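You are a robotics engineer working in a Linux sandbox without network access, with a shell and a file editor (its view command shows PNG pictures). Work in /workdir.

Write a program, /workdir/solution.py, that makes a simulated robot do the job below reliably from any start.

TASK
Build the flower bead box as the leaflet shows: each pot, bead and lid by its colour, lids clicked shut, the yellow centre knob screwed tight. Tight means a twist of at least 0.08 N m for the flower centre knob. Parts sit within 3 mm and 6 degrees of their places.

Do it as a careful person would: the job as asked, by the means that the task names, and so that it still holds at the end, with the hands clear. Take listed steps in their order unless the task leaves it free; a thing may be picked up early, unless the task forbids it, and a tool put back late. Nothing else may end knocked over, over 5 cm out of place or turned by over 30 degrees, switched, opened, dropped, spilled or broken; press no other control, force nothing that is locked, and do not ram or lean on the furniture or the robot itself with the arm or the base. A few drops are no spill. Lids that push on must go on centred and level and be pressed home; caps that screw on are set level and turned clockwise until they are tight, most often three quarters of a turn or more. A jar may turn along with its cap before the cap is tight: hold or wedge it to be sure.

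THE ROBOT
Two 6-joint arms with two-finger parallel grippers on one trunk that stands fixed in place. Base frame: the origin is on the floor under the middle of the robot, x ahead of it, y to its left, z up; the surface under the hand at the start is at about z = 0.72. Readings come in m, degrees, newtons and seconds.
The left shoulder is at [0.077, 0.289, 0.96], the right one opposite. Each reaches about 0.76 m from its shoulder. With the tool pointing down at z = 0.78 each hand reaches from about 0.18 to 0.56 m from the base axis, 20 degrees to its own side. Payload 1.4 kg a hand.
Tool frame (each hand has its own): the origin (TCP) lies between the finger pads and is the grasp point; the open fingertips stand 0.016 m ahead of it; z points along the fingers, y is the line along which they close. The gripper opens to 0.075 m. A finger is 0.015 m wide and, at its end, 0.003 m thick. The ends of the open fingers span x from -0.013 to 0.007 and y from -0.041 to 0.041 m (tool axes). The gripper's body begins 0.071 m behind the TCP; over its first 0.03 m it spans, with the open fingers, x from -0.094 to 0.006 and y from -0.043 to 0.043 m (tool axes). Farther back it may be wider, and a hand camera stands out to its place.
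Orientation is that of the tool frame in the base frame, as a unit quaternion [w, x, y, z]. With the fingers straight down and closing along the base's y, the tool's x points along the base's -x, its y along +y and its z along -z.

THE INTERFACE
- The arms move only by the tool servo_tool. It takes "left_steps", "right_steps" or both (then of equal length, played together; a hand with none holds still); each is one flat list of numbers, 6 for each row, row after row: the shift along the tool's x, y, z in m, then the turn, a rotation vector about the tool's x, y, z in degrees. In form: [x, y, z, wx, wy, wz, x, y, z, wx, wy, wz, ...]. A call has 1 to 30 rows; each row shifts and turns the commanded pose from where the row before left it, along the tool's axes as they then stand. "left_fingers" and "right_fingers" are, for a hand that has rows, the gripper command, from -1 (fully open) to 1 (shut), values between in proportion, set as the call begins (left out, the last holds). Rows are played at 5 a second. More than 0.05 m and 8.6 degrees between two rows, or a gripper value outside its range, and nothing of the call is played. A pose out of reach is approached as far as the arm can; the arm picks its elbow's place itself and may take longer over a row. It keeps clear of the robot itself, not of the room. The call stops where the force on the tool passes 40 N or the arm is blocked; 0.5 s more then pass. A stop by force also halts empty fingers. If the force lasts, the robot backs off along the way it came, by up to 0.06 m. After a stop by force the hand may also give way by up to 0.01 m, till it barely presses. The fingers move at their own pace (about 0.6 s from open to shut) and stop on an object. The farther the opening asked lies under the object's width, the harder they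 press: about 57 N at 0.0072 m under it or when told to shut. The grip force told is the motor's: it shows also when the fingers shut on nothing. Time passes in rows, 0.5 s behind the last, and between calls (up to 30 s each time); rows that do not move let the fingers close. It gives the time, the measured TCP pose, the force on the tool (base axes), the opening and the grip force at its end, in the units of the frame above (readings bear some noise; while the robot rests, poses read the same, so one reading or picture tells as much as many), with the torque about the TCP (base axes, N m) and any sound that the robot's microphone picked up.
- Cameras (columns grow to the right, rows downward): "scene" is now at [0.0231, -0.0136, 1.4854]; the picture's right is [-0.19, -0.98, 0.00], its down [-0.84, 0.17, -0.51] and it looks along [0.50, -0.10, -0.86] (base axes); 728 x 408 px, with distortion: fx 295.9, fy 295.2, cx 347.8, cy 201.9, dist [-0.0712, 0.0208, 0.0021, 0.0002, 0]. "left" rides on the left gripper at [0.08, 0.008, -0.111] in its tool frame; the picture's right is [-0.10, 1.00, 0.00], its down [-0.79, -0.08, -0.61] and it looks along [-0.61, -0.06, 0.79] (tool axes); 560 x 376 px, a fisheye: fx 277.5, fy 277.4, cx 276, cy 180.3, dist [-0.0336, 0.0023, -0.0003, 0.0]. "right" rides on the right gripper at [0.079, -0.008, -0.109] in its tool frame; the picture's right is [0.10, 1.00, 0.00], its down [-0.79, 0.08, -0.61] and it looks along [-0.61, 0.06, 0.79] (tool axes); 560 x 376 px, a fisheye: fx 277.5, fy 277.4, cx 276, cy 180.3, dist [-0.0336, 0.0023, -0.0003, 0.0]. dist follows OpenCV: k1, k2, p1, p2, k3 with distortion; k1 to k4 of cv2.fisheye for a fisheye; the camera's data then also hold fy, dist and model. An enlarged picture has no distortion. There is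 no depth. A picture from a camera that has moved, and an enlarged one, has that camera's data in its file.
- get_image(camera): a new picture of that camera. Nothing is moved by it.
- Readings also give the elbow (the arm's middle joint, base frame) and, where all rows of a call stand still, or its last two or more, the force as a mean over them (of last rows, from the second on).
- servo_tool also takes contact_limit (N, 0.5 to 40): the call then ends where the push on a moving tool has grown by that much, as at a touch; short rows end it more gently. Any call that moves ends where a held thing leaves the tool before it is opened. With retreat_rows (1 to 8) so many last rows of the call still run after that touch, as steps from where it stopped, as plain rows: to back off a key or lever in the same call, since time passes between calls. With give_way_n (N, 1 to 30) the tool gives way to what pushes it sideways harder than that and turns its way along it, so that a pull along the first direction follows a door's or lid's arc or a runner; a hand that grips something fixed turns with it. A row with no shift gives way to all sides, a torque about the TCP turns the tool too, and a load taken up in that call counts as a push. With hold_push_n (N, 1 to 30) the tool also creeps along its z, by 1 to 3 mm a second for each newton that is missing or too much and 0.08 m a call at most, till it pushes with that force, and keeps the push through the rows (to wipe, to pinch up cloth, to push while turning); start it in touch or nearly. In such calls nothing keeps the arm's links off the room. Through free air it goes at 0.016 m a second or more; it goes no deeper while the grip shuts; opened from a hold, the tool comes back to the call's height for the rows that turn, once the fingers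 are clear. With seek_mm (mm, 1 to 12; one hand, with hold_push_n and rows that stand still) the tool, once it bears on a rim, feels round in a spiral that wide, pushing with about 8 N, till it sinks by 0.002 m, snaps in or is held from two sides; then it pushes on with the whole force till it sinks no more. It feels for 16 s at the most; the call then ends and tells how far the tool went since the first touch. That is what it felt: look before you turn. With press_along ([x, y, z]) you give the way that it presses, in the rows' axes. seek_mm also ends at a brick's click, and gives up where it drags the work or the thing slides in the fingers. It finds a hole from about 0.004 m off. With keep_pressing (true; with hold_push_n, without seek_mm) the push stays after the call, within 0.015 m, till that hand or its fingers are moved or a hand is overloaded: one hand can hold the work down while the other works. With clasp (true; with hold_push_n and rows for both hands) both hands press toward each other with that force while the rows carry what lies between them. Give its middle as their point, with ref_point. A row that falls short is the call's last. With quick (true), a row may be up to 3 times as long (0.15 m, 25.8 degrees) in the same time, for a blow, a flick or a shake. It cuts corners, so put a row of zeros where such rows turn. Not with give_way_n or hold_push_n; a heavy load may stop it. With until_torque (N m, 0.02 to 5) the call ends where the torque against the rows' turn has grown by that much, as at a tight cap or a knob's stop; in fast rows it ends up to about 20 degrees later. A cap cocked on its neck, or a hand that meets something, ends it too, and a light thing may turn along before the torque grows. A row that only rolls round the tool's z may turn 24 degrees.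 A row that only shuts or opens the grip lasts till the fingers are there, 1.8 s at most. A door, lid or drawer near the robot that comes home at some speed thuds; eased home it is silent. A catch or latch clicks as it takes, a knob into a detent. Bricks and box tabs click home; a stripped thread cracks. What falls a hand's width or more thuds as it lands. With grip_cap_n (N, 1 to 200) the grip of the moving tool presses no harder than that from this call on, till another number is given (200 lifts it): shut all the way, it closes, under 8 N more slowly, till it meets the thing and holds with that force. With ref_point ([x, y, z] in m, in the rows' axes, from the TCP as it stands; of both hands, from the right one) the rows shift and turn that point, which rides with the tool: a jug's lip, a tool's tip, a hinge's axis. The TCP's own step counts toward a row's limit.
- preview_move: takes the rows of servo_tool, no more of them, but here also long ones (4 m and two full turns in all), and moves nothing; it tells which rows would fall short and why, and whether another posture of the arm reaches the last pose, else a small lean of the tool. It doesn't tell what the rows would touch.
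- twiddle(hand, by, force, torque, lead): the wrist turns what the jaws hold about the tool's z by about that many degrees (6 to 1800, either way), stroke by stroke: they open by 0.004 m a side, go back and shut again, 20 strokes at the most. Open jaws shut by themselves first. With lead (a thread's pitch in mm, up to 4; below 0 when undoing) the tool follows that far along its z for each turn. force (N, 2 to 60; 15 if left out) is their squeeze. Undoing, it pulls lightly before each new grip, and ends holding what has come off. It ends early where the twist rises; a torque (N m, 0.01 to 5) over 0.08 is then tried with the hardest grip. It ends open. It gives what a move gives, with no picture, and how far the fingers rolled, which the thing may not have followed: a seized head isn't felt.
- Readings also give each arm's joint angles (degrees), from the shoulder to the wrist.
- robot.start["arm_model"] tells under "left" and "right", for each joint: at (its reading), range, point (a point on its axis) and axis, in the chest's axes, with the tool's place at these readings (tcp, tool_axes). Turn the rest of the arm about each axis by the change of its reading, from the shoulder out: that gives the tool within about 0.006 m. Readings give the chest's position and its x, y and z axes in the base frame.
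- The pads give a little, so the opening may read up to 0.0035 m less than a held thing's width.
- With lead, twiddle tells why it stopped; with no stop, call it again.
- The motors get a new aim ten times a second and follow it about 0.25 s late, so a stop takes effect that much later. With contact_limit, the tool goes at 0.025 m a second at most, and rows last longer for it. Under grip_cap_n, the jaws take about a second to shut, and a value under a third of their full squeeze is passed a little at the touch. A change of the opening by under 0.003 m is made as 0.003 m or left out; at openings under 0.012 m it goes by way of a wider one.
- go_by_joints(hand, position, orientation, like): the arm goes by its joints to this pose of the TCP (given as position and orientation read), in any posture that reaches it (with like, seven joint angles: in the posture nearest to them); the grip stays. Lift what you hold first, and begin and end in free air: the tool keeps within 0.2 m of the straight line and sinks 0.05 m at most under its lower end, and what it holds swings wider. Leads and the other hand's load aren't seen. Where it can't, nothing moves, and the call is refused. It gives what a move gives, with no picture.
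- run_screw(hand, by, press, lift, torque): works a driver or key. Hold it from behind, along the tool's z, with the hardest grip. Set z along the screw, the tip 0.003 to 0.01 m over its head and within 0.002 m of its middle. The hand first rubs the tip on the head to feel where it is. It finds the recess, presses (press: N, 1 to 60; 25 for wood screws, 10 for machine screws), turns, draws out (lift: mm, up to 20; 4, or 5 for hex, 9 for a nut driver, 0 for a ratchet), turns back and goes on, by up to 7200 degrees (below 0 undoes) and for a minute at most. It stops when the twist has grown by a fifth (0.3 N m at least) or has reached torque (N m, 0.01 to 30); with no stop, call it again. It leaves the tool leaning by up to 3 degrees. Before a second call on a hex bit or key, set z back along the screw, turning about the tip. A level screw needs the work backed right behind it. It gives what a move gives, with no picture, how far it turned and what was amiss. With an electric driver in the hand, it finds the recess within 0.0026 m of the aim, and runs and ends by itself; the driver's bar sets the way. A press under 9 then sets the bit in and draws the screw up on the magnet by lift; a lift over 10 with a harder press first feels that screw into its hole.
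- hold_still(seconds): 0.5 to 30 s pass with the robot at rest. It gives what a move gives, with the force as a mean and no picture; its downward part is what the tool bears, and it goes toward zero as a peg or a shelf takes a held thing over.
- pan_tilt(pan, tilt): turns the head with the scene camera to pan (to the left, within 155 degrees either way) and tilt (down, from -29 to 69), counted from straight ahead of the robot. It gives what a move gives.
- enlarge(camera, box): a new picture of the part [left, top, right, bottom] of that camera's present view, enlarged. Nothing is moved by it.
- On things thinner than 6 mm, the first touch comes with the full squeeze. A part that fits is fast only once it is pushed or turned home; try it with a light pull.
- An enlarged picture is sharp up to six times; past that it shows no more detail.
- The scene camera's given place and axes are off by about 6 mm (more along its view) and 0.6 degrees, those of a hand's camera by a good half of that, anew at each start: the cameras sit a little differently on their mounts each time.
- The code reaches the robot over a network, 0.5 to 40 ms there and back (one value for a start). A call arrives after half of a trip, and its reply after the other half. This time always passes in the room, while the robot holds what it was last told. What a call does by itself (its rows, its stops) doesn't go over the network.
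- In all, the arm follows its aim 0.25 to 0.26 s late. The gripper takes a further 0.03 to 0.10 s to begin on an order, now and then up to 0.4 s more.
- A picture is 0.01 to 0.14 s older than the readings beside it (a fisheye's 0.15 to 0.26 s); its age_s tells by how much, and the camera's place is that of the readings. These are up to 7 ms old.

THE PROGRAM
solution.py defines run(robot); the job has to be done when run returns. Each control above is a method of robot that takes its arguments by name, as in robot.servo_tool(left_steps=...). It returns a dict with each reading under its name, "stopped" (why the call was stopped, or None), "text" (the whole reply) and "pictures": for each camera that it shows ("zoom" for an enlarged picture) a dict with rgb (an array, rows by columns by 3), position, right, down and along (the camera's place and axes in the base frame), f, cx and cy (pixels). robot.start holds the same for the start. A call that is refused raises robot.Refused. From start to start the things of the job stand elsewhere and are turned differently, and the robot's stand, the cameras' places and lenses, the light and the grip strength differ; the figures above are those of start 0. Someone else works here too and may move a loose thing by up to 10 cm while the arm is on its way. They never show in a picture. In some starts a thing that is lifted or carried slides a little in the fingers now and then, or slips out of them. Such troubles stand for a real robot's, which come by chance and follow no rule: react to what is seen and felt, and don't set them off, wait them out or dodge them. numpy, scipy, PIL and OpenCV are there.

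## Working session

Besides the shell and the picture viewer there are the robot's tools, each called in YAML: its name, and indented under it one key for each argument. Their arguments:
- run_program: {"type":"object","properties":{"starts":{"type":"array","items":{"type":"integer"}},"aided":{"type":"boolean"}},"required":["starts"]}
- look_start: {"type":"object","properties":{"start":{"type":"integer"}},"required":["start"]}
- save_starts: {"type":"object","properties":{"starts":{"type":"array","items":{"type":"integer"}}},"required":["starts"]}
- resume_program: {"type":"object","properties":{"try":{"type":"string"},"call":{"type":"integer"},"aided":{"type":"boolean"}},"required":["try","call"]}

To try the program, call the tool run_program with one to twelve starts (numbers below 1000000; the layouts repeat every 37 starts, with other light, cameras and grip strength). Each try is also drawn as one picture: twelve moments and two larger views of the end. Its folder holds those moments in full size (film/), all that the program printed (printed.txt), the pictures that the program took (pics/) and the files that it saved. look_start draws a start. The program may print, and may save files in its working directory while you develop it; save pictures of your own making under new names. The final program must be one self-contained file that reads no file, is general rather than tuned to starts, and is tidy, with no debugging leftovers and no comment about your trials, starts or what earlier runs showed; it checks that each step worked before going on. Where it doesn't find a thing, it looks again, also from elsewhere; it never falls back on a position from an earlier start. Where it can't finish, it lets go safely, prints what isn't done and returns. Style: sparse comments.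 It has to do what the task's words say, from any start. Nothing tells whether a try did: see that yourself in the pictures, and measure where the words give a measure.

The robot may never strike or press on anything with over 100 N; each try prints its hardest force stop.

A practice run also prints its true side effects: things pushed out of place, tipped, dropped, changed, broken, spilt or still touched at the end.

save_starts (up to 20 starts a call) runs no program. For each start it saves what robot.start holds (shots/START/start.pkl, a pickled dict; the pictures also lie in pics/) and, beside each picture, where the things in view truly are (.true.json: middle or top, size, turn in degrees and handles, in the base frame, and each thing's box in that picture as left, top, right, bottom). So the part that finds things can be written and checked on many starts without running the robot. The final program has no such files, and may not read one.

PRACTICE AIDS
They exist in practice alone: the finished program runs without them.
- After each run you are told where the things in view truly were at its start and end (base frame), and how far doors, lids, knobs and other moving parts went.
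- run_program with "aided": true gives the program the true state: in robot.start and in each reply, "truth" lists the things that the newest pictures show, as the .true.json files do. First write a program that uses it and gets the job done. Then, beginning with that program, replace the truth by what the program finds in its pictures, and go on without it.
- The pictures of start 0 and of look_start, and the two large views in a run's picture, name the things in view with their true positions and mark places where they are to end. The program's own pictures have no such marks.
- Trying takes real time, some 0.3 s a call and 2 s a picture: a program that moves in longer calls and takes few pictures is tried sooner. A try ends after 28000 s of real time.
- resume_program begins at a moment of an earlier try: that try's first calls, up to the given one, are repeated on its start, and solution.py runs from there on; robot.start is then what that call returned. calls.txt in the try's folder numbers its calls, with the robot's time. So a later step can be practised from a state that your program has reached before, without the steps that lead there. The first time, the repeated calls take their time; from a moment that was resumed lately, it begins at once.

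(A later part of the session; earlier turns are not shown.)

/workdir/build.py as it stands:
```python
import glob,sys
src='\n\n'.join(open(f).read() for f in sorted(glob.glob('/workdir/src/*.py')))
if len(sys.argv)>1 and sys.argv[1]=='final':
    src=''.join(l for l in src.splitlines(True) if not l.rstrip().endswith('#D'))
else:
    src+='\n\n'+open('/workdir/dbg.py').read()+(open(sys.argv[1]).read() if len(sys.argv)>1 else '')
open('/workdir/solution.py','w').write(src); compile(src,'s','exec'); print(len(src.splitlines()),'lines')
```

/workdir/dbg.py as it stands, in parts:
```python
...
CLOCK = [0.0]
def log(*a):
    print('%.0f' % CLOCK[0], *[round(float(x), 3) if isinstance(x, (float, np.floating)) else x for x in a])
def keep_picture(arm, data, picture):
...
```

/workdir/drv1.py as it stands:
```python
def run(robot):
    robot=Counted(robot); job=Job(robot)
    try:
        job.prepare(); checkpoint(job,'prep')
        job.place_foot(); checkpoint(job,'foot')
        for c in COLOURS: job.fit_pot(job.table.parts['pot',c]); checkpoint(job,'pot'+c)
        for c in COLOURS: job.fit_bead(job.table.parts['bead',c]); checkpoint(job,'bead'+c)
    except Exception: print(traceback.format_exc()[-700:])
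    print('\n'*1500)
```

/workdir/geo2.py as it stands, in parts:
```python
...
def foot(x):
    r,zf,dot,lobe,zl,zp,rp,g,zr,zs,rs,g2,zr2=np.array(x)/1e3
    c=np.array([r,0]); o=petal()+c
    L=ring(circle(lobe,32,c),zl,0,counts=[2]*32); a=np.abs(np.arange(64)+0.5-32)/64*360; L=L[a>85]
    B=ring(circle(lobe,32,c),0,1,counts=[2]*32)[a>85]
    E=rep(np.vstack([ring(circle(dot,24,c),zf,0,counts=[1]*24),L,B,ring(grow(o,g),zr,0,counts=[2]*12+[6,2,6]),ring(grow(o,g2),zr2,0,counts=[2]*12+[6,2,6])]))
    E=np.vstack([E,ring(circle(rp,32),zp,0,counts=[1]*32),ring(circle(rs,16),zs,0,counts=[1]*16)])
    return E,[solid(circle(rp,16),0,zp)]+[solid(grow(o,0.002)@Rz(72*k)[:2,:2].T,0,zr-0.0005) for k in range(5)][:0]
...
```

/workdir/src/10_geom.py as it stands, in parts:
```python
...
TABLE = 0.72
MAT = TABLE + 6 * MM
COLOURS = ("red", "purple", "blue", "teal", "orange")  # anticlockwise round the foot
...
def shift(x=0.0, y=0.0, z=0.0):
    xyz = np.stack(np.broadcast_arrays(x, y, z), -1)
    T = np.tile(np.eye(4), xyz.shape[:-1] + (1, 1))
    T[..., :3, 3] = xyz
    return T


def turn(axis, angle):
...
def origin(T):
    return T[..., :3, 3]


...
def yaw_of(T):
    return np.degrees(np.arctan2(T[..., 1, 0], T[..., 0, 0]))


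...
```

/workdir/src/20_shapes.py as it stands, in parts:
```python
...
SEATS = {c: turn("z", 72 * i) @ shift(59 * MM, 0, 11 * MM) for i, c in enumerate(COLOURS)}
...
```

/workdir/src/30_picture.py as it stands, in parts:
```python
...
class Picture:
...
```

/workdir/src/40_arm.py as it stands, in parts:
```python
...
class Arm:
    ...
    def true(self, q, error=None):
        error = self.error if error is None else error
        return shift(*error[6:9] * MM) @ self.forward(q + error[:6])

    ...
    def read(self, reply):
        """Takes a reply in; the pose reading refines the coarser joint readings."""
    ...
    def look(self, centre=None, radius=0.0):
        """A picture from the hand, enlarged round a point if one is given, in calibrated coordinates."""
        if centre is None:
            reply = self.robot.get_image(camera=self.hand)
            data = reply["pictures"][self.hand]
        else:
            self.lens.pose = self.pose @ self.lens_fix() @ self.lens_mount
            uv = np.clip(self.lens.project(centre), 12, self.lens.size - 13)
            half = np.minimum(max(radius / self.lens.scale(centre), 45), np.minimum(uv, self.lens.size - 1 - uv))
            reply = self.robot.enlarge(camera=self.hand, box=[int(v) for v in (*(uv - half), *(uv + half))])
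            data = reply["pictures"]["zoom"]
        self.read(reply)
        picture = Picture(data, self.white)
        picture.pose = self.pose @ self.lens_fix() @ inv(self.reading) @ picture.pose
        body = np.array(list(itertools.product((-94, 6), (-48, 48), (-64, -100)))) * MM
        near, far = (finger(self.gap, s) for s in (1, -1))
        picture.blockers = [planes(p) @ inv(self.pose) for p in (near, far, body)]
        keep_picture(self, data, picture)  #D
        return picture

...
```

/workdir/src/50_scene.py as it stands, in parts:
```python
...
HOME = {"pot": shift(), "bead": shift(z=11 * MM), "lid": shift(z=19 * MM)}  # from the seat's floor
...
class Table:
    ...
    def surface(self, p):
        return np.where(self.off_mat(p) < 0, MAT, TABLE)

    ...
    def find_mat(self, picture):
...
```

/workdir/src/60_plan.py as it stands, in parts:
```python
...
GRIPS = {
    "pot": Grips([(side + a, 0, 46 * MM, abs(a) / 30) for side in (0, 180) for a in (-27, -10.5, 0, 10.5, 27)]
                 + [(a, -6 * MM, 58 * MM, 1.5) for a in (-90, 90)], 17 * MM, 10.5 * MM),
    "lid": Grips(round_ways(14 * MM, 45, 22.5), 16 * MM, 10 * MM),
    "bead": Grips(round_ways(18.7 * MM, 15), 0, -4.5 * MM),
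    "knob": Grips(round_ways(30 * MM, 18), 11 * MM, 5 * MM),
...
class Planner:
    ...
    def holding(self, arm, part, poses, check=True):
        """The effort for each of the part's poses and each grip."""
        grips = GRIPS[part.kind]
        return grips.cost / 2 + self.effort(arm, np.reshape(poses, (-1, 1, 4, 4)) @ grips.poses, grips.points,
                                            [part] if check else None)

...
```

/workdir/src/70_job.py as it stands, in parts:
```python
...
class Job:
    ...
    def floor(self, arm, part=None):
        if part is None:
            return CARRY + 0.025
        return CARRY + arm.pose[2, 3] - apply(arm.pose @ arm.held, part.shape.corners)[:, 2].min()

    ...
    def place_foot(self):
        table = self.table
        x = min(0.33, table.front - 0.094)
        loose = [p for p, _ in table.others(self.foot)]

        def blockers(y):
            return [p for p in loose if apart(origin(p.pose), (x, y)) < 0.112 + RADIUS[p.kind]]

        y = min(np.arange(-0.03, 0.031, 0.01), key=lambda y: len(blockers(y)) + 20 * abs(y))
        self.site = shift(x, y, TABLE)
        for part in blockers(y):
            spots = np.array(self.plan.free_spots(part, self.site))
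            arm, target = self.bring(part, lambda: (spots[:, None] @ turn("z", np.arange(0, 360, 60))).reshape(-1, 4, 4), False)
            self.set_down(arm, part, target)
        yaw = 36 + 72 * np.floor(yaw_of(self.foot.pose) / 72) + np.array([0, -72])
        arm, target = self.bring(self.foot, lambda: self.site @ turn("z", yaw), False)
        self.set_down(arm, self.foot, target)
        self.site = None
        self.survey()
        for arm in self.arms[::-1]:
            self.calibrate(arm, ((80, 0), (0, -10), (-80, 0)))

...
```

```bash
cd /workdir; cat > t9.py <<'EOF'
from lib import *
import lib
lib.show=lambda *a:0
class Rb: pass
s=9
rb=Rb(); rb.start=pickle.load(open(f'shots/{s}/start.pkl','rb')); job=Job(rb); t=job.table
D=pickle.load(open(f'runs/012_start{s}/out.pkl','rb')); t.lens=Picture(D['full']); t.find_mat(t.lens)
print(job.arms[0].low,job.arms[0].high,job.arms[0].links,job.arms[0].bend, job.arms[0].reach,job.arms[0].base)
for x,z,yaws in ((0.255,TABLE,(0,)),(0.265,TABLE,(36,)),(0.315,TABLE,(0,36)),(0.33,TABLE,(0,36)),(0.355,TABLE,(0,36)),(0.41,MAT,(0,18)),(0.42,MAT,(36,))):
  for y in (0,-0.05,-0.1,-0.15):
    for yaw in yaws:
        F=shift(x,y,z)@turn('z',yaw); out=''
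        for kind in ('pot','lid'):
          for c in COLOURS:
            p=t.parts[kind,c]; g=GRIPS[kind]
            cost=np.array([job.plan.holding(a,p,F@SEATS[c]@HOME[kind],False)[0]+(g.lean>12)*3 for a in job.arms]); i,j=np.unravel_index(cost.argmin(),cost.shape)
            out+=' %4.1f%s%3d'%(cost.min(),'LR'[i],g.lean[j])
          out+=' |'
        g=GRIPS['knob']
        for a in job.arms:
            cost=job.plan.holding(a,t.knob,F@shift(z=0.04),False)[0][g.lean==0]; out+=' %d'%(18*(cost<2).sum())
        print(x,y,yaw,out)
EOF
python3 t9.py
```

```text
[-148.  -88.    2.  -88.    2. -118.] [173. 118. 175.  88. 178. 118.] [0.264  0.2523 0.074 ] 13.761761001803421 [0.044  0.     0.1662] [0.06   0.3    0.9601]
0.255 0 0   0.0L  0  0.0L  0  2.0R-28  2.0L-28  0.0L  0 |  0.0L  0  0.0L  0  0.5L-14  0.5R-14  0.0L  0 | 90 90
0.255 -0.05 0   0.0L  0  0.0L  0  2.0R-28  2.0L-28  0.0R  0 |  0.0L  0  0.0L  0  0.5R-14  0.5L-14  0.0L  0 | 72 90
0.255 -0.1 0   0.0R  0  0.0L  0  2.0R-28  2.0L-28  0.0R  0 |  0.0L  0  0.0L  0  0.5R-14  0.5L-14  0.0R  0 | 72 90
0.255 -0.15 0   0.0R  0  0.0L  0  2.0R-28  2.0R-28  0.0R  0 |  0.0R  0  0.0L  0  0.5R-14  0.5R-14  0.0R  0 | 0 108
0.265 0 36   0.0L  0  0.0L  0  2.0L-28  0.0R  0  0.0L  0 |  0.0L  0  0.0L  0  0.6L-14  0.0L  0  0.0L  0 | 162 162
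0.265 -0.05 36   0.0L  0  0.0L  0  2.0R-28  0.0R  0  0.0R  0 |  0.0L  0  0.0L  0  0.6R-14  0.0L  0  0.0L  0 | 144 162
0.265 -0.1 36   0.0L  0  0.0L  0  2.0R-28  0.0R  0  0.0R  0 |  0.0L  0  0.0L  0  0.6R-14  0.0R  0  0.0R  0 | 144 162
0.265 -0.15 36   0.0L  0  0.0L  0  2.0R-28  0.0R  0  0.0R  0 |  0.0R  0  0.0L  0  0.6R-14  0.0R  0  0.0R  0 | 18 180
0.315 0 0   0.0L  0  0.0L  0  0.0L  0  0.0L  0  0.0R  0 |  0.0L  0  0.0L  0  0.0L  0  0.0L  0  0.0L  0 | 234 234
0.315 0 36   0.0L  0  0.0L  0  0.5L-14  0.0L  0  0.0R  0 |  0.0L  0  0.0L  0  0.0L  0  0.0L  0  0.0L  0 | 234 234
0.315 -0.05 0   0.0R  0  0.0L  0  0.0R  0  0.0L  0  0.0R  0 |  0.0L  0  0.0L  0  0.0L  0  0.0L  0  0.0L  0 | 234 216
0.315 -0.05 36   0.0L  0  0.0L  0  0.5L-14  0.0R  0  0.0R  0 |  0.0L  0  0.0L  0  0.0L  0  0.0L  0  0.0L  0 | 234 216
0.315 -0.1 0   0.0R  0  0.0L  0  0.0L  0  0.0R  0  0.0R  0 |  0.0R  0  0.0L  0  0.0L  0  0.0R  0  0.0R  0 | 216 234
0.315 -0.1 36   0.0L  0  0.0L  0  0.5R-14  0.0R  0  0.0R  0 |  0.0R  0  0.0L  0  0.0L  0  0.0R  0  0.0R  0 | 216 234
0.315 -0.15 0   0.0R  0  0.0R  0  0.0R  0  0.0R  0  0.0R  0 |  0.0R  0  0.0R  0  0.0R  0  0.0R  0  0.0R  0 | 36 234
0.315 -0.15 36   0.0R  0  0.0R  0  0.5R-14  0.0R  0  0.0R  0 |  0.0R  0  0.0L  0  0.0R  0  0.0R  0  0.0R  0 | 36 234
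0.33 0 0   0.0L  0  0.0L  0  0.0L  0  0.0L  0  0.0R  0 |  0.0L  0  0.0L  0  0.0L  0  0.0L  0  0.0L  0 | 216 216
0.33 0 36   0.0L  0  0.0L  0  0.0L  0  0.0L  0  0.0R  0 |  0.0L  0  0.0L  0  0.0L  0  0.0L  0  0.0L  0 | 216 216
0.33 -0.05 0   0.0R  0  0.0L  0  0.0L  0  0.0L  0  0.0R  0 |  0.0R  0  0.0L  0  0.0L  0  0.0L  0  0.0R  0 | 234 216
0.33 -0.05 36   0.0L  0  0.0L  0  0.0L  0  0.0R  0  0.0R  0 |  0.0L  0  0.0L  0  0.0L  0  0.0R  0  0.0R  0 | 234 216
0.33 -0.1 0   0.0R  0  0.0L  0  0.0L  0  0.0L  0  0.0R  0 |  0.0R  0  0.0L  0  0.0L  0  0.0R  0  0.0R  0 | 144 234
0.33 -0.1 36   0.0L  0  0.0L  0  0.0L  0  0.0R  0  0.0R  0 |  0.0R  0  0.0L  0  0.0L  0  0.0R  0  0.0R  0 | 144 234
0.33 -0.15 0   0.0R  0  0.0R  0  0.0R  0  0.0R  0  0.0R  0 |  0.0R  0  0.0R  0  0.0L  0  0.0R  0  0.0R  0 | 18 216
0.33 -0.15 36   0.0R  0  0.0R  0  0.0R  0  0.0R  0  0.0R  0 |  0.0R  0  0.0L  0  0.0R  0  0.0R  0  0.0R  0 | 18 216
0.355 0 0   0.1L  0  0.0L  0  0.0L  0  0.0L  0  0.0R  0 |  0.0L  0  0.0L  0  0.0L  0  0.0L  0  0.0L  0 | 216 216
0.355 0 36   0.0L  0  0.0L  0  0.0L  0  0.0L  0  0.0R  0 |  0.0L  0  0.0L  0  0.0L  0  0.0L  0  0.0R  0 | 216 216
0.355 -0.05 0   0.0R  0  0.0L  0  0.0L  0  0.0L  0  0.0R  0 |  0.0R  0  0.0L  0  0.0L  0  0.0L  0  0.0R  0 | 216 234
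0.355 -0.05 36   0.0L  0  0.0L  0  0.0L  0  0.0R  0  0.0R  0 |  0.0L  0  0.0L  0  0.0L  0  0.0R  0  0.0R  0 | 216 234
0.355 -0.1 0   0.0R  0  0.0L  0  0.0L  0  0.0R  0  0.0R  0 |  0.0R  0  0.0L  0  0.0L  0  0.0R  0  0.0R  0 | 108 234
0.355 -0.1 36   0.0R  0  0.0L  0  0.0L  0  0.0R  0  0.0R  0 |  0.0R  0  0.0L  0  0.0L  0  0.0R  0  0.0R  0 | 108 234
0.355 -0.15 0   0.0R  0  0.0R  0  0.0R  0  0.0R  0  0.0R  0 |  0.0R  0  0.0R  0  0.0L  0  0.0R  0  0.0R  0 | 0 216
0.355 -0.15 36   0.0R  0  0.0R  0  0.0R  0  0.0R  0  0.0R  0 |  0.0R  0  0.0L  0  0.0R  0  0.0R  0  0.0R  0 | 0 216
0.41 0 0   0.4L 12  0.0L  0  0.0L  0  0.0L  0  0.0R  0 |  0.3L  0  0.0L  0  0.0L  0  0.0L  0  0.0R  0 | 216 216
0.41 0 18   0.4L 12  0.0L  0  0.0L  0  0.0L  0  0.0R  0 |  0.4L 12  0.0L  0  0.0L  0  0.0L  0  0.0R  0 | 216 216
0.41 -0.05 0   0.4R 12  0.0L  0  0.0L  0  0.0R  0  0.0R  0 |  0.0R  0  0.0L  0  0.0L  0  0.0R  0  0.0R  0 | 72 234
0.41 -0.05 18   0.4R 12  0.0L  0  0.0L  0  0.0R  0  0.0R  0 |  0.0R  0  0.0L  0  0.0L  0  0.0R  0  0.0R  0 | 72 234
0.41 -0.1 0   0.0R  0  0.0R  0  0.0R  0  0.0R  0  0.0R  0 |  0.0R  0  0.0R  0  0.0L  0  0.0R  0  0.0R  0 | 0 216
0.41 -0.1 18   0.3R  0  0.0R  0  0.0R  0  0.0R  0  0.0R  0 |  0.0R  0  0.0R  0  0.0R  0  0.0R  0  0.0R  0 | 0 216
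0.41 -0.15 0   0.0R  0  0.0R  0  0.0R  0  0.0R  0  0.0R  0 |  0.0R  0  0.0R  0  0.0R  0  0.0R  0  0.0R  0 | 0 216
0.41 -0.15 18   0.0R  0  0.0R  0  0.0R  0  0.0R  0  0.0R  0 |  0.0R  0  0.0R  0  0.0R  0  0.0R  0  0.0R  0 | 0 216
0.42 0 36   0.2L  0  0.0L  0  0.0L  0  0.0R  0  0.2R  0 |  0.0L  0  0.0L  0  0.0L  0  0.0R  0  0.0R  0 | 234 234
0.42 -0.05 36   0.4R 12  0.0L  0  0.0R  0  0.0R  0  0.0R  0 |  0.4R 12  0.0L  0  0.0L  0  0.0R  0  0.0R  0 | 72 234
0.42 -0.1 36   0.4R 12  0.0R  0  0.0R  0  0.0R  0  0.0R  0 |  0.0R  0  0.0L  0  0.0R  0  0.0R  0  0.0R  0 | 0 216
0.42 -0.15 36   0.0R  0  0.0R  0  0.0R  0  0.0R  0  0.0R  0 |  0.0R  0  0.0R  0  0.0R  0  0.0R  0  0.0R  0 | 0 234
```

```bash
cd /workdir; python3 - <<'EOF'
p='src/70_job.py'; s=open(p).read()
a=s.index('        x = min(0.33, table.front - 0.094)'); b=s.index('        loose = [')
s=s[:a]+'''        x = min(0.335, table.front - 0.098) if table.front > 0.385 else table.front + 0.068
'''+s[b:]
s=s.replace("self.site = shift(x, y, TABLE)","self.site = shift(x, y, table.surface((x, y)))")
s=s.replace("yaw = 36 + 72 * np.floor(yaw_of(self.foot.pose) / 72) + np.array([0, -72])","yaw = 72 * np.floor(yaw_of(self.foot.pose) / 72) + np.array([0, 72])")
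open(p,'w').write(s)
EOF
python3 build.py drv1.py; python3 - <<'EOF'
import json,glob
for s in range(20):
    try: d=json.load(open(sorted(glob.glob(f'/workdir/shots/{s}/pics/*scene.true.json'))[0]))
    except Exception as e: print(s,'none'); continue
    L=d if isinstance(d,list) else d.get('things')
    print(s,[ (t.get('middle') or t.get('top'), t.get('turn')) for t in L if 'foot' in t['name']])
EOF
```

```text
1346 lines
0 [(None, None)]
1 [(None, None)]
2 [(None, None)]
3 [(None, None)]
4 [(None, None)]
5 [(None, None)]
6 [(None, None)]
7 [(None, None)]
8 [(None, None)]
9 [(None, None)]
10 [(None, None)]
11 [(None, None)]
12 [(None, None)]
13 [(None, None)]
14 [(None, None)]
15 [(None, None)]
16 [(None, None)]
17 [(None, None)]
18 [(None, None)]
19 [(None, None)]
```

run_program:
  starts: [1]

```text
start 1: the program ran to its end; ended at 17 s after 13 calls; force stops 0; side effects: none; picture: runs/013_start1/film.png
truly, at the start (base frame, m): flower box foot middle [0.476, -0.03, 0.751], turned -90.0 degrees; round bead middle [0.411, 0.165, 0.734], turned -31.0 degrees; petal pot middle [0.4, 0.253, 0.738], turned -120.0 degrees; petal pot middle [0.485, 0.296, 0.738], turned -50.0 degrees; round bead middle [0.395, -0.195, 0.734], turned -90.0 degrees; round bead middle [0.299, -0.174, 0.728], turned 2.0 degrees; petal pot middle [0.489, 0.212, 0.738], turned -105.0 degrees; petal pot middle [0.489, 0.123, 0.738], turned -70.0 degrees; round bead middle [0.296, 0.132, 0.728], turned -16.0 degrees; petal pot middle [0.411, 0.386, 0.738], turned -122.0 degrees; round bead middle [0.233, 0.157, 0.728], turned 60.0 degrees; petal lid middle [0.399, -0.257, 0.738], turned -75.0 degrees; petal lid middle [0.475, -0.349, 0.738], turned 104.0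 degrees; petal lid middle [0.489, -0.184, 0.738], turned -100.0 degrees; petal lid middle [0.49, -0.273, 0.738], turned -65.0 degrees; petal lid middle [0.377, -0.358, 0.738], turned -91.0 degrees
truly, at the end (base frame, m): flower box foot middle [0.476, -0.03, 0.751], turned -90.0 degrees; round bead middle [0.411, 0.165, 0.734], turned -31.0 degrees; petal pot middle [0.4, 0.253, 0.738], turned -120.0 degrees; petal pot middle [0.485, 0.296, 0.738], turned -50.0 degrees; round bead middle [0.395, -0.195, 0.734], turned -90.0 degrees; round bead middle [0.299, -0.174, 0.728], turned 2.0 degrees; petal pot middle [0.489, 0.212, 0.738], turned -105.0 degrees; petal pot middle [0.489, 0.123, 0.738], turned -70.0 degrees; round bead middle [0.296, 0.132, 0.728], turned -16.0 degrees; petal pot middle [0.411, 0.386, 0.738], turned -122.0 degrees; round bead middle [0.233, 0.157, 0.728], turned 60.0 degrees; petal lid middle [0.399, -0.257, 0.738], turned -75.0 degrees; petal lid middle [0.475, -0.349, 0.738], turned 104.0 degrees; petal lid middle [0.489, -0.184, 0.738], turned -100.0 degrees; petal lid middle [0.49, -0.273, 0.738], turned -65.0 degrees; petal lid middle [0.377, -0.358, 0.738], turned -91.0 degrees
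725.6] yaw -9.8 tilt 0.1
9   see teal lid p5 q 0.99 [ 493.6 -187.6  726.3] yaw -9.5 tilt 0.1
9   see red pot p6 q 1.0 [487.  209.6 726.4] yaw -14.5 tilt 0.1
9   see purple pot p6 q 1.0 [481.1 299.6 725.9] yaw 40.5 tilt 0.1
9   see blue pot p6 q 0.995 [488.4 124.5 726.2] yaw 20.5 tilt 0.1
9   see teal pot p6 q 0.974 [405.6 381.6 726. ] yaw -31.9 tilt 0.1
9   see orange pot p6 q 1.0 [396.2 248.7 726.4] yaw -29.3 tilt 0.1
Traceback (most recent call last):
  File "solution.py", line 1341, in run
    job.prepare(); checkpoint(job,'prep')
    ~~~~~~~~~~~^^
  File "solution.py", line 1239, in prepare
    self.scan(arm, 0.29, 0.13 * arm.side)
    ~~~~~~~~~^^^^^^^^^^^^^^^^^^^^^^^^^^^^
  File "solution.py", line 1048, in scan
    picture = arm.look()
  File "solution.py", line 564, in look
    self.read(reply)
    ~~~~~~~~~^^^^^^^
  File "solution.py", line 536, in read
    self.gap = reply[self.hand + "_finger_gap"]
               ~~~~~^^^^^^^^^^^^^^^^^^^^^^^^^^^
KeyError: 'left_finger_gap'
```

```bash
cd /workdir; python3 - <<'EOF'
p='src/40_arm.py'; s=open(p).read()
s=s.replace('''            reply = self.robot.get_image(camera=self.hand)
            data = reply["pictures"][self.hand]
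''','''            data = self.robot.get_image(camera=self.hand)["pictures"][self.hand]
''')
s=s.replace('''            reply = self.robot.enlarge(camera=self.hand, box=[int(v) for v in (*(uv - half), *(uv + half))])
            data = reply["pictures"]["zoom"]
        self.read(reply)
        picture = Picture(data, self.white)
''','''            box = [int(v) for v in (*(uv - half), *(uv + half))]
            data = self.robot.enlarge(camera=self.hand, box=box)["pictures"]["zoom"]
        picture = Picture(data, self.white)
        log("    drift", ((picture.eye - origin(self.reading @ self.lens_mount)) * 1e3).round(2))  #D
''')
open(p,'w').write(s)
p='dbg.py'; s=open(p).read()
s=s.replace('''    print('%.0f' % CLOCK[0], *[round(float(x), 3) if isinstance(x, (float, np.floating)) else x for x in a])''','''    print('%.0f' % CLOCK[0], *[round(float(x), 3) if isinstance(x, (float, np.floating)) else x for x in a], file=open('log.txt', 'a'))''')
open(p,'w').write(s)
p='drv1.py'; s=open(p).read()
s=s.replace("    print('\\n'*1500)\n","")
open(p,'w').write(s)
EOF
python3 build.py drv1.py
```

```text
1344 lines
```

run_program:
  starts: [1]

```text
start 1: the program ran to its end; ended at 590 s after 427 calls; force stops 0; side effects: petal red is still touched; picture: runs/014_start1/film.png
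truly, at the start (base frame, m): flower box foot middle [0.476, -0.03, 0.751], turned -90.0 degrees; round bead middle [0.411, 0.165, 0.734], turned -31.0 degrees; petal pot middle [0.4, 0.253, 0.738], turned -120.0 degrees; petal pot middle [0.485, 0.296, 0.738], turned -50.0 degrees; round bead middle [0.395, -0.195, 0.734], turned -90.0 degrees; round bead middle [0.299, -0.174, 0.728], turned 2.0 degrees; petal pot middle [0.489, 0.212, 0.738], turned -105.0 degrees; petal pot middle [0.489, 0.123, 0.738], turned -70.0 degrees; round bead middle [0.296, 0.132, 0.728], turned -16.0 degrees; petal pot middle [0.411, 0.386, 0.738], turned -122.0 degrees; round bead middle [0.233, 0.157, 0.728], turned 60.0 degrees; petal lid middle [0.399, -0.257, 0.738], turned -75.0 degrees; petal lid middle [0.475, -0.349, 0.738], turned 104.0 degrees; petal lid middle [0.489, -0.184, 0.738], turned -100.0 degrees; petal lid middle [0.49, -0.273, 0.738], turned -65.0 degrees; petal lid middle [0.377, -0.358, 0.738], turned -91.0 degrees
truly, at the end (base frame, m): flower box foot middle [0.43, -0.012, 0.751], turned -91.0 degrees; round bead middle [0.234, 0.162, 0.764], turned -77.0 degrees; petal pot middle [0.439, -0.062, 0.749], turned -163.0 degrees; petal pot middle [0.441, 0.039, 0.749], turned -19.0 degrees; round bead middle [0.395, -0.195, 0.734], turned -90.0 degrees; round bead middle [0.299, -0.174, 0.728], turned 2.0 degrees; petal pot middle [0.23, 0.165, 0.766], turned -135.0 degrees; petal pot middle [0.382, 0.02, 0.749], turned 53.0 degrees; round bead middle [0.296, 0.132, 0.728], turned -16.0 degrees; petal pot middle [0.381, -0.042, 0.749], turned 125.0 degrees; round bead middle [0.233, 0.157, 0.728], turned 60.0 degrees; petal lid middle [0.399, -0.257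, 0.738], turned -75.0 degrees; petal lid middle [0.475, -0.349, 0.738], turned 104.0 degrees; petal lid middle [0.489, -0.184, 0.738], turned -100.0 degrees; petal lid middle [0.49, -0.273, 0.738], turned -65.0 degrees; petal lid middle [0.377, -0.358, 0.738], turned -91.0 degrees
                     ~~~~~~~~~~~~^^^^^^^^^^^^^^^^^^^^^^^^^^^
  File "solution.py", line 1284, in fit_bead
    arm, target = self.bring(part, lambda: self.foot.pose @ home @ turn("z", np.arange(0, 360, 15)), True)
                  ~~~~~~~~~~^^^^^^^^^^^^^^^^^^^^^^^^^^^^^^^^^^^^^^^^^^^^^^^^^^^^^^^^^^^^^^^^^^^^^^^^^^^^^^
  File "solution.py", line 1223, in bring
    self.pick(arm, part, grip)
    ~~~~~~~~~^^^^^^^^^^^^^^^^^
  File "solution.py", line 1151, in pick
    self.sight(arm, part, height < 0.05)
    ~~~~~~~~~~^^^^^^^^^^^^^^^^^^^^^^^^^^
  File "solution.py", line 1090, in sight
    raise Trouble("the %s is not where it was" % part)
<run_path>.Trouble: the purple bead is not where it was
```

View /workdir/runs/014_start1/film.png

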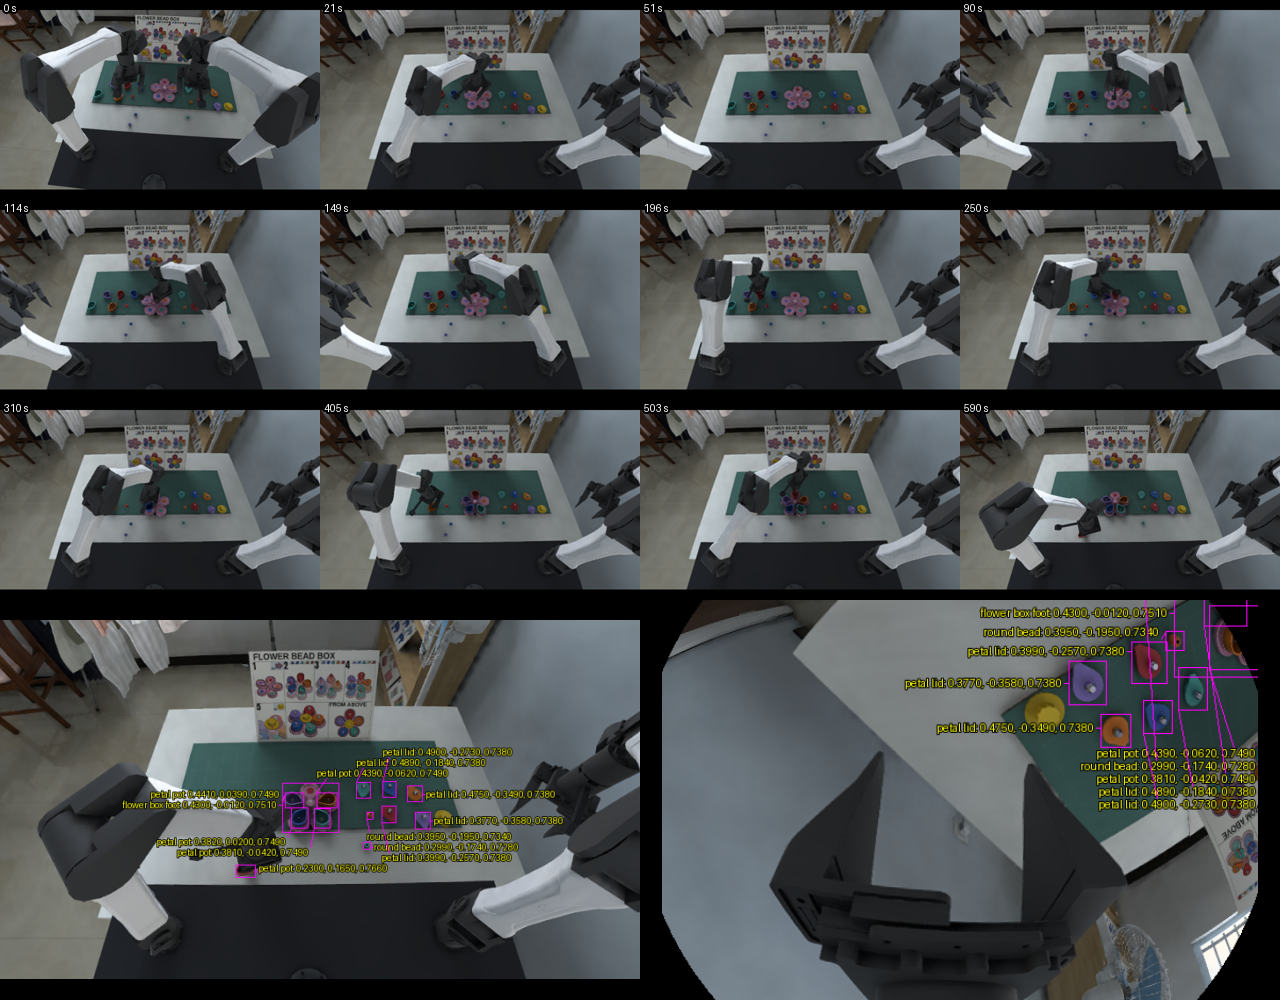

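```bash
cd /workdir; grep -v -E "settle|nudge|drift|learn|see (red|purple|blue|teal|orange|yellow) (pot|lid|knob) p[1-6] " runs/014_start1/log.txt | cut -c1-130 | sed -n '18,200p' | grep -v -E " see .* p(2[0-9]) " | head -150
```

```text
56   see purple lid p13 q 0.806 [ 373.3 -350.3  725.8] yaw 11.4 tilt 0.0
56   see blue pot p13 q 0.838 [485.6 133.  725.9] yaw 25.4 tilt 0.0
56   see teal pot p13 q 0.827 [406.  407.7 726.3] yaw -18.9 tilt 0.1
56   see orange pot p13 q 0.985 [394.1 263.5 726. ] yaw -40.3 tilt 0.0
56   see yellow knob p13 q 0.942 [ 375.3 -416.9  725.7] yaw 1.1 tilt 0.1
56 fingertips right 1.0 [-0.0031 -0.0006  0.0001]
60   see calibration p15 q 0.904 [464.3 -31.7 722.8] yaw 1.7 tilt 2.6
68   see calibration p16 q 0.905 [465.7 -31.7 726.4] yaw 2.3 tilt 0.6
76   see calibration p17 q 0.913 [465.6 -31.4 727.9] yaw 1.3 tilt 0.2
85   see calibration p18 q 0.92 [466.1 -30.5 724.5] yaw 0.5 tilt 0.1
90   see calibration p19 q 0.904 [464.5 -29.7 726.3] yaw 0.8 tilt 0.1
94 CHECKPOINT prep call 49
94 route pink foot 0.213 right grip 300.0 0.0 [ 0.4188 -0.01    0.726 ] 0.0 True
111   in hand moved [ 0.9663  0.2421 -0.2755] [ 0.2 -0.3 -0.1] gap 23.5
114   in hand moved [ 0.1442  0.1775 -0.2837] [0.  0.  0.1] gap 23.5
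123   down [ 0.1969 -1.9533  0.3267]
132   see red pot p30 q 1.0 [487.1 209.5 726.4] yaw -14.5 tilt 0.1
132   see purple pot p30 q 0.985 [481.2 299.5 725.9] yaw 40.3 tilt 0.1
132   see blue pot p30 q 1.0 [488.5 124.4 726.2] yaw 20.5 tilt 0.1
132   see teal pot p30 q 0.99 [405.7 381.5 726. ] yaw -31.8 tilt 0.1
132   see orange pot p30 q 1.0 [396.2 248.6 726.4] yaw -29.3 tilt 0.1
144   see calibration p31 q 0.907 [419.4 -14.4 726.9] yaw -0.1 tilt 0.2
149   see calibration p32 q 0.879 [417.9 -13.7 726.3] yaw -0.3 tilt 0.2
154   see calibration p33 q 0.866 [418.8 -12.1 726. ] yaw -0.4 tilt 0.2
168   see calibration p34 q 0.874 [417.  -13.8 726.1] yaw -1.2 tilt 0.2
173   see calibration p35 q 0.856 [417.4 -13.4 726. ] yaw -1.3 tilt 0.1
179   see calibration p36 q 0.913 [417.6 -13.5 726.5] yaw -1.3 tilt 0.2
179 CHECKPOINT foot call 102
179 route red pot 3.357 left grip 0.0 12.0 [ 0.4767 -0.0147  0.7373] -1.236 True
185   see red pot p37 q 1.0 [486.2 213.  723.2] yaw -14.8 tilt 0.8
191   see red pot p38 q 0.99 [486.7 210.8 723.2] yaw -15.0 tilt 0.9
198   see held red pot p39 q 0.989 [481.4 211.9 737.6] yaw -15.0 tilt 1.6
198   in hand moved [ 0.0299 -0.0639 -0.1352] [ 0.2  0.  -0.1] gap 45.1
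204   see held red pot p40 q 0.968 [475.7 -15.2 769.2] yaw -1.7 tilt 0.5
204   in hand moved [-0.0854  0.0783 -0.3239] [0. 0. 0.] gap 45.1
204   see foot p40 q 0.769 [418.4 -14.4 725.4] yaw -1.1 tilt 0.2
210   see held red pot p41 q 0.984 [477.  -15.5 745.7] yaw -1.1 tilt 0.6
210   in hand moved [-0.2484 -0.1852  0.5051] [0.  0.1 0. ] gap 45.1
210   see foot p41 q 0.751 [418.4 -14.1 725.6] yaw -1.0 tilt 0.1
210   miss [ 0.303   0.2983 -0.0845] [ 0.4 -0.5  0.1]
225   sunk [-0.5838 -1.0898  3.7546]
228   see foot p42 q 0.798 [418.4 -14.5 726. ] yaw -1.1 tilt 0.1
228   see fitted red pot p42 q 0.907 [477.7 -15.6 736.9] yaw -1.3 tilt 0.2
228 FITTED red pot [ 0.32  0.1  -0.18] [ 0.1  0.  -0.3]
228 CHECKPOINT potred call 140
228 route purple pot 2.241 left grip -10.5 0.0 [0.4376 0.0412 0.7372] 70.915 True
234   see purple pot p43 q 1.0 [480.3 302.3 722.9] yaw 39.8 tilt 1.4
238   see purple pot p44 q 0.989 [480.6 301.3 722.8] yaw 39.5 tilt 1.3
245   see held purple pot p45 q 0.955 [474.4 301.6 738.2] yaw 39.7 tilt 2.3
245   in hand moved [-0.1961  0.2453  0.2028] [ 0.4 -0.3  0.2] gap 44.9
251   see held purple pot p46 q 0.972 [437.7  41.7 767.7] yaw 70.4 tilt 0.1
251   in hand moved [-0.007   0.1857 -0.1613] [-0.   0.  -0.1] gap 44.9
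251   see foot p46 q 0.853 [415.7 -14.3 724.4] yaw -1.6 tilt 0.3
261   see held purple pot p47 q 0.989 [435.6  41.5 745.2] yaw 70.5 tilt 0.2
261   in hand moved [0.2444 0.2894 0.4051] [ 0.1 -0.   0.1] gap 44.9
261   see foot p47 q 0.842 [415.  -14.6 724.7] yaw -1.6 tilt 0.3
261   miss [-0.8683 -0.5809 -0.259 ] [ 0.2 -0.2 -0.1]
264   see held purple pot p48 q 0.977 [435.2  40.8 745. ] yaw 70.3 tilt 0.4
264   in hand moved [-0.0755 -0.1842 -0.2208] [-0.   0.  -0.1] gap 44.9
264   see foot p48 q 0.842 [415.  -14.6 724.4] yaw -1.6 tilt 0.3
264   miss [-0.3516  0.167  -0.3158] [ 0.5 -0.4  0.1]
275   sunk [-0.5708  0.1053  0.1506]
279   see foot p49 q 0.874 [415.5 -14.  724.6] yaw -1.5 tilt 0.2
279   see fitted purple pot p49 q 0.972 [435.6  42.3 735. ] yaw 70.7 tilt 0.9
279 FITTED purple pot [ 0.76 -0.12 -0.8 ] [-0.4 -0.7  0.2]
279 CHECKPOINT potpurple call 181
279 route blue pot 4.128 left grip 207.0 0.0 [0.3687 0.022  0.7356] 142.471 True
290   see blue pot p50 q 0.967 [488.6 123.9 724.9] yaw 19.5 tilt 0.4
295   see blue pot p51 q 0.944 [488.1 123.7 724.5] yaw 19.5 tilt 0.4
300   see held blue pot p52 q 0.976 [482.6 125.7 741.5] yaw 19.7 tilt 1.4
300   in hand moved [-1.1171  0.2095  0.4888] [ 0.4 -0.1  0.3] gap 45.0
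311   see held blue pot p53 q 0.943 [369.9  23.  766.6] yaw 142.2 tilt 0.7
311   in hand moved [ 1.3303  0.1982 -0.017 ] [-0.1 -0.1  0. ] gap 45.0
311   see foot p53 q 0.882 [415.8 -14.4 725.7] yaw -1.5 tilt 0.2
320   see held blue pot p54 q 0.972 [369.1  21.9 745.1] yaw 142.4 tilt 0.5
320   in hand moved [-0.1232 -0.3327 -0.3616] [ 0.  -0.1 -0. ] gap 45.0
320   see foot p54 q 0.83 [415.2 -15.2 725.8] yaw -1.6 tilt 0.3
320   miss [-0.674  -0.9913  0.6488] [-0.7  0.4 -0. ]
322   see held blue pot p55 q 0.971 [368.1  20.1 745.4] yaw 142.5 tilt 0.1
322   in hand moved [-0.1425  0.5493  0.3086] [ 0. -0.  0.] gap 45.0
322   see foot p55 q 0.835 [415.  -15.9 725.9] yaw -1.6 tilt 0.4
322   miss [0.2185 0.1062 0.3763] [-0.5  0.1 -0.1]
332   sunk [-0.0971 -0.2092  1.4508]
336   see foot p56 q 0.895 [415.5 -14.2 725.6] yaw -1.5 tilt 0.7
336   see fitted blue pot p56 q 0.967 [369.2  21.4 737. ] yaw 142.4 tilt 0.1
336 FITTED blue pot [-0.42 -0.07 -0.2 ] [-0.1  0.6 -0.1]
336 CHECKPOINT potblue call 220
336 route teal pot 1.892 left grip 0.0 0.0 [ 0.367  -0.0477  0.7369] -145.48 True
342   see teal pot p57 q 0.995 [406.  385.5 723.9] yaw -33.0 tilt 1.4
346   see teal pot p58 q 0.984 [405.4 384.5 724.3] yaw -32.8 tilt 1.5
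355   see held teal pot p59 q 0.984 [401.9 383.5 743.7] yaw -33.0 tilt 1.6
355   in hand moved [-0.3221 -0.1098  0.0118] [-0.  -0.1 -0.2] gap 45.1
366   see held teal pot p60 q 0.963 [364.2 -49.3 768. ] yaw -147.0 tilt 1.3
366   in hand moved [ 2.6005 -0.3724 -0.4345] [-0.6 -0.3 -2.2] gap 45.0
366   see foot p60 q 0.809 [417.4 -16.8 727.4] yaw -1.3 tilt 0.1
375   see held teal pot p61 q 0.936 [369.2 -50.4 747.8] yaw -145.2 tilt 0.4
375   in hand moved [-0.2643 -0.1475 -0.1981] [-0.3 -0.3  0.1] gap 45.0
375   see foot p61 q 0.823 [417.4 -16.6 727.7] yaw -1.3 tilt 0.3
375   miss [-0.3703  0.2861 -0.072 ] [-0.5 -0.5 -0.1]
385   sunk [-0.5373  0.3157  0.7911]
390   see foot p62 q 0.787 [417.8 -16.5 728.1] yaw -1.4 tilt 0.9
390   see fitted teal pot p62 q 0.964 [368.9 -49.7 739.5] yaw -145.4 tilt 0.8
390 FITTED teal pot [ 0.19 -0.21 -0.19] [-0.5 -0.2  0. ]
390 CHECKPOINT potteal call 259
390 route orange pot 3.558 left grip 0.0 12.0 [ 0.4346 -0.0728  0.7401] -73.392 True
396   see orange pot p63 q 0.995 [396.3 250.9 723.4] yaw -30.2 tilt 0.9
400   see orange pot p64 q 1.0 [395.7 250.1 723.9] yaw -30.1 tilt 0.9
411   see held orange pot p65 q 0.99 [393.3 250.  743.7] yaw -30.1 tilt 0.9
411   in hand moved [-0.1078 -0.0308  0.4995] [ 0.  0. -0.] gap 45.1
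418   see held orange pot p66 q 0.989 [436.6 -72.7 775.4] yaw -72.8 tilt 1.1
418   in hand moved [ 0.3312 -0.3058 -0.5407] [-0.  -0.  -0.1] gap 45.1
418   see foot p66 q 0.817 [419.  -17.4 727.3] yaw -1.1 tilt 0.8
434   see held orange pot p67 q 0.989 [435.7 -72.7 748. ] yaw -73.0 tilt 0.8
434   in hand moved [-0.776  -0.0133  0.224 ] [-0.   1.7 -0.1] gap 45.1
434   see foot p67 q 0.812 [418.2 -17.5 727.1] yaw -1.2 tilt 0.8
434   miss [-0.5419 -1.2018 -0.0842] [-1.4 -0.  -0.2]
447   see held orange pot p68 q 0.771 [435.3 -74.8 751.3] yaw -70.6 tilt 1.3
447   in hand moved [ 0.385  -0.1486  3.3403] [-0.3 -0.   2.7] gap 45.1
447   see foot p68 q 0.784 [418.1 -17.5 727.3] yaw -1.1 tilt 0.7
447   miss [-0.0244  0.9176 -3.2537] [ 0.4  0.6 -2.5]
456   see held orange pot p69 q 0.947 [435.4 -74.9 744.3] yaw -73.2 tilt 1.1
456   in hand moved [ 1.3092 -0.1121 -3.2676] [ 0.3  1.3 -0.1] gap 45.1
456   see foot p69 q 0.796 [418.1 -17.1 727.2] yaw -1.1 tilt 0.7
456   miss [-0.2992  1.4914  3.6376] [-1.5  0.4  0. ]
460   see held orange pot p70 q 0.973 [434.6 -74.  748.4] yaw -73.1 tilt 0.5
460   in hand moved [ 0.2584 -0.5108 -0.3083] [-0.  -0.   0.1] gap 45.1
460   see foot p70 q 0.772 [418.3 -16.9 727. ] yaw -1.0 tilt 0.7
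460   miss [ 0.9157  0.8226 -0.7506] [-0.7  0.2  0.1]
466   see held orange pot p71 q 0.973 [435.7 -73.3 747.7] yaw -73.2 tilt 0.5
466   in hand moved [ 0.0762  0.4077 -0.1312] [ 0.  -0.  -0.1] gap 45.1
466   see foot p71 q 0.8 [417.5 -17.4 726.9] yaw -1.2 tilt 0.6
466   miss [-1.2582 -0.5156 -0.2441] [-0.6  0.3 -0. ]
467   see held orange pot p72 q 0.984 [434.2 -74.3 747.9] yaw -73.0 tilt 0.2
467   in hand moved [ 0.0803 -0.2983 -0.0024] [ 0.  0. -0.] gap 45.1
467   see foot p72 q 0.797 [417.4 -17.7 726.9] yaw -1.2 tilt 0.7
467   miss [ 0.286   0.2921 -0.2373] [-0.4 -0.1 -0.2]
478   sunk [-0.2292  0.0606  0.0326]
482   see foot p73 q 0.789 [418.4 -17.5 727.2] yaw -1.4 tilt 0.4
482   see fitted orange pot p73 q 0.896 [435.2 -73.7 738.8] yaw -73.3 tilt 0.4
482 FITTED orange pot [-0.29 -0.04  0.2 ] [ 0.3 -0.   0.1]
482 CHECKPOINT potorange call 336
482 route red bead 3.089 left grip 330.0 12.0 [ 0.4774 -0.0188  0.7493] -1.376 True
487   see red bead p74 q 0.958 [400.3 166.1 737.6] yaw 0.0 tilt 0.4
490   see red bead p75 q 0.945 [400.4 165.6 735.8] yaw 0.1 tilt 0.8
498   see held red bead p76 q 0.837 [399.4 164.8 754.2] yaw -0.0 tilt 0.4
498   in hand moved [ 0.3793 -0.5602 -0.7352] [-1.2  0.3 -0. ] gap 18.1
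503   see held red bead p77 q 0.952 [479.1 -19.3 794. ] yaw -1.8 tilt 1.1
503   in hand moved [ 0.6362 -0.657  -1.0956] [-0.3  0.7 -0. ] gap 18.1
503   see foot p77 q 0.877 [419.5 -15.3 726.2] yaw -1.1 tilt 0.3
520   see held red bead p78 q 0.964 [476.8 -16.1 771.9] yaw -1.2 tilt 0.6
```

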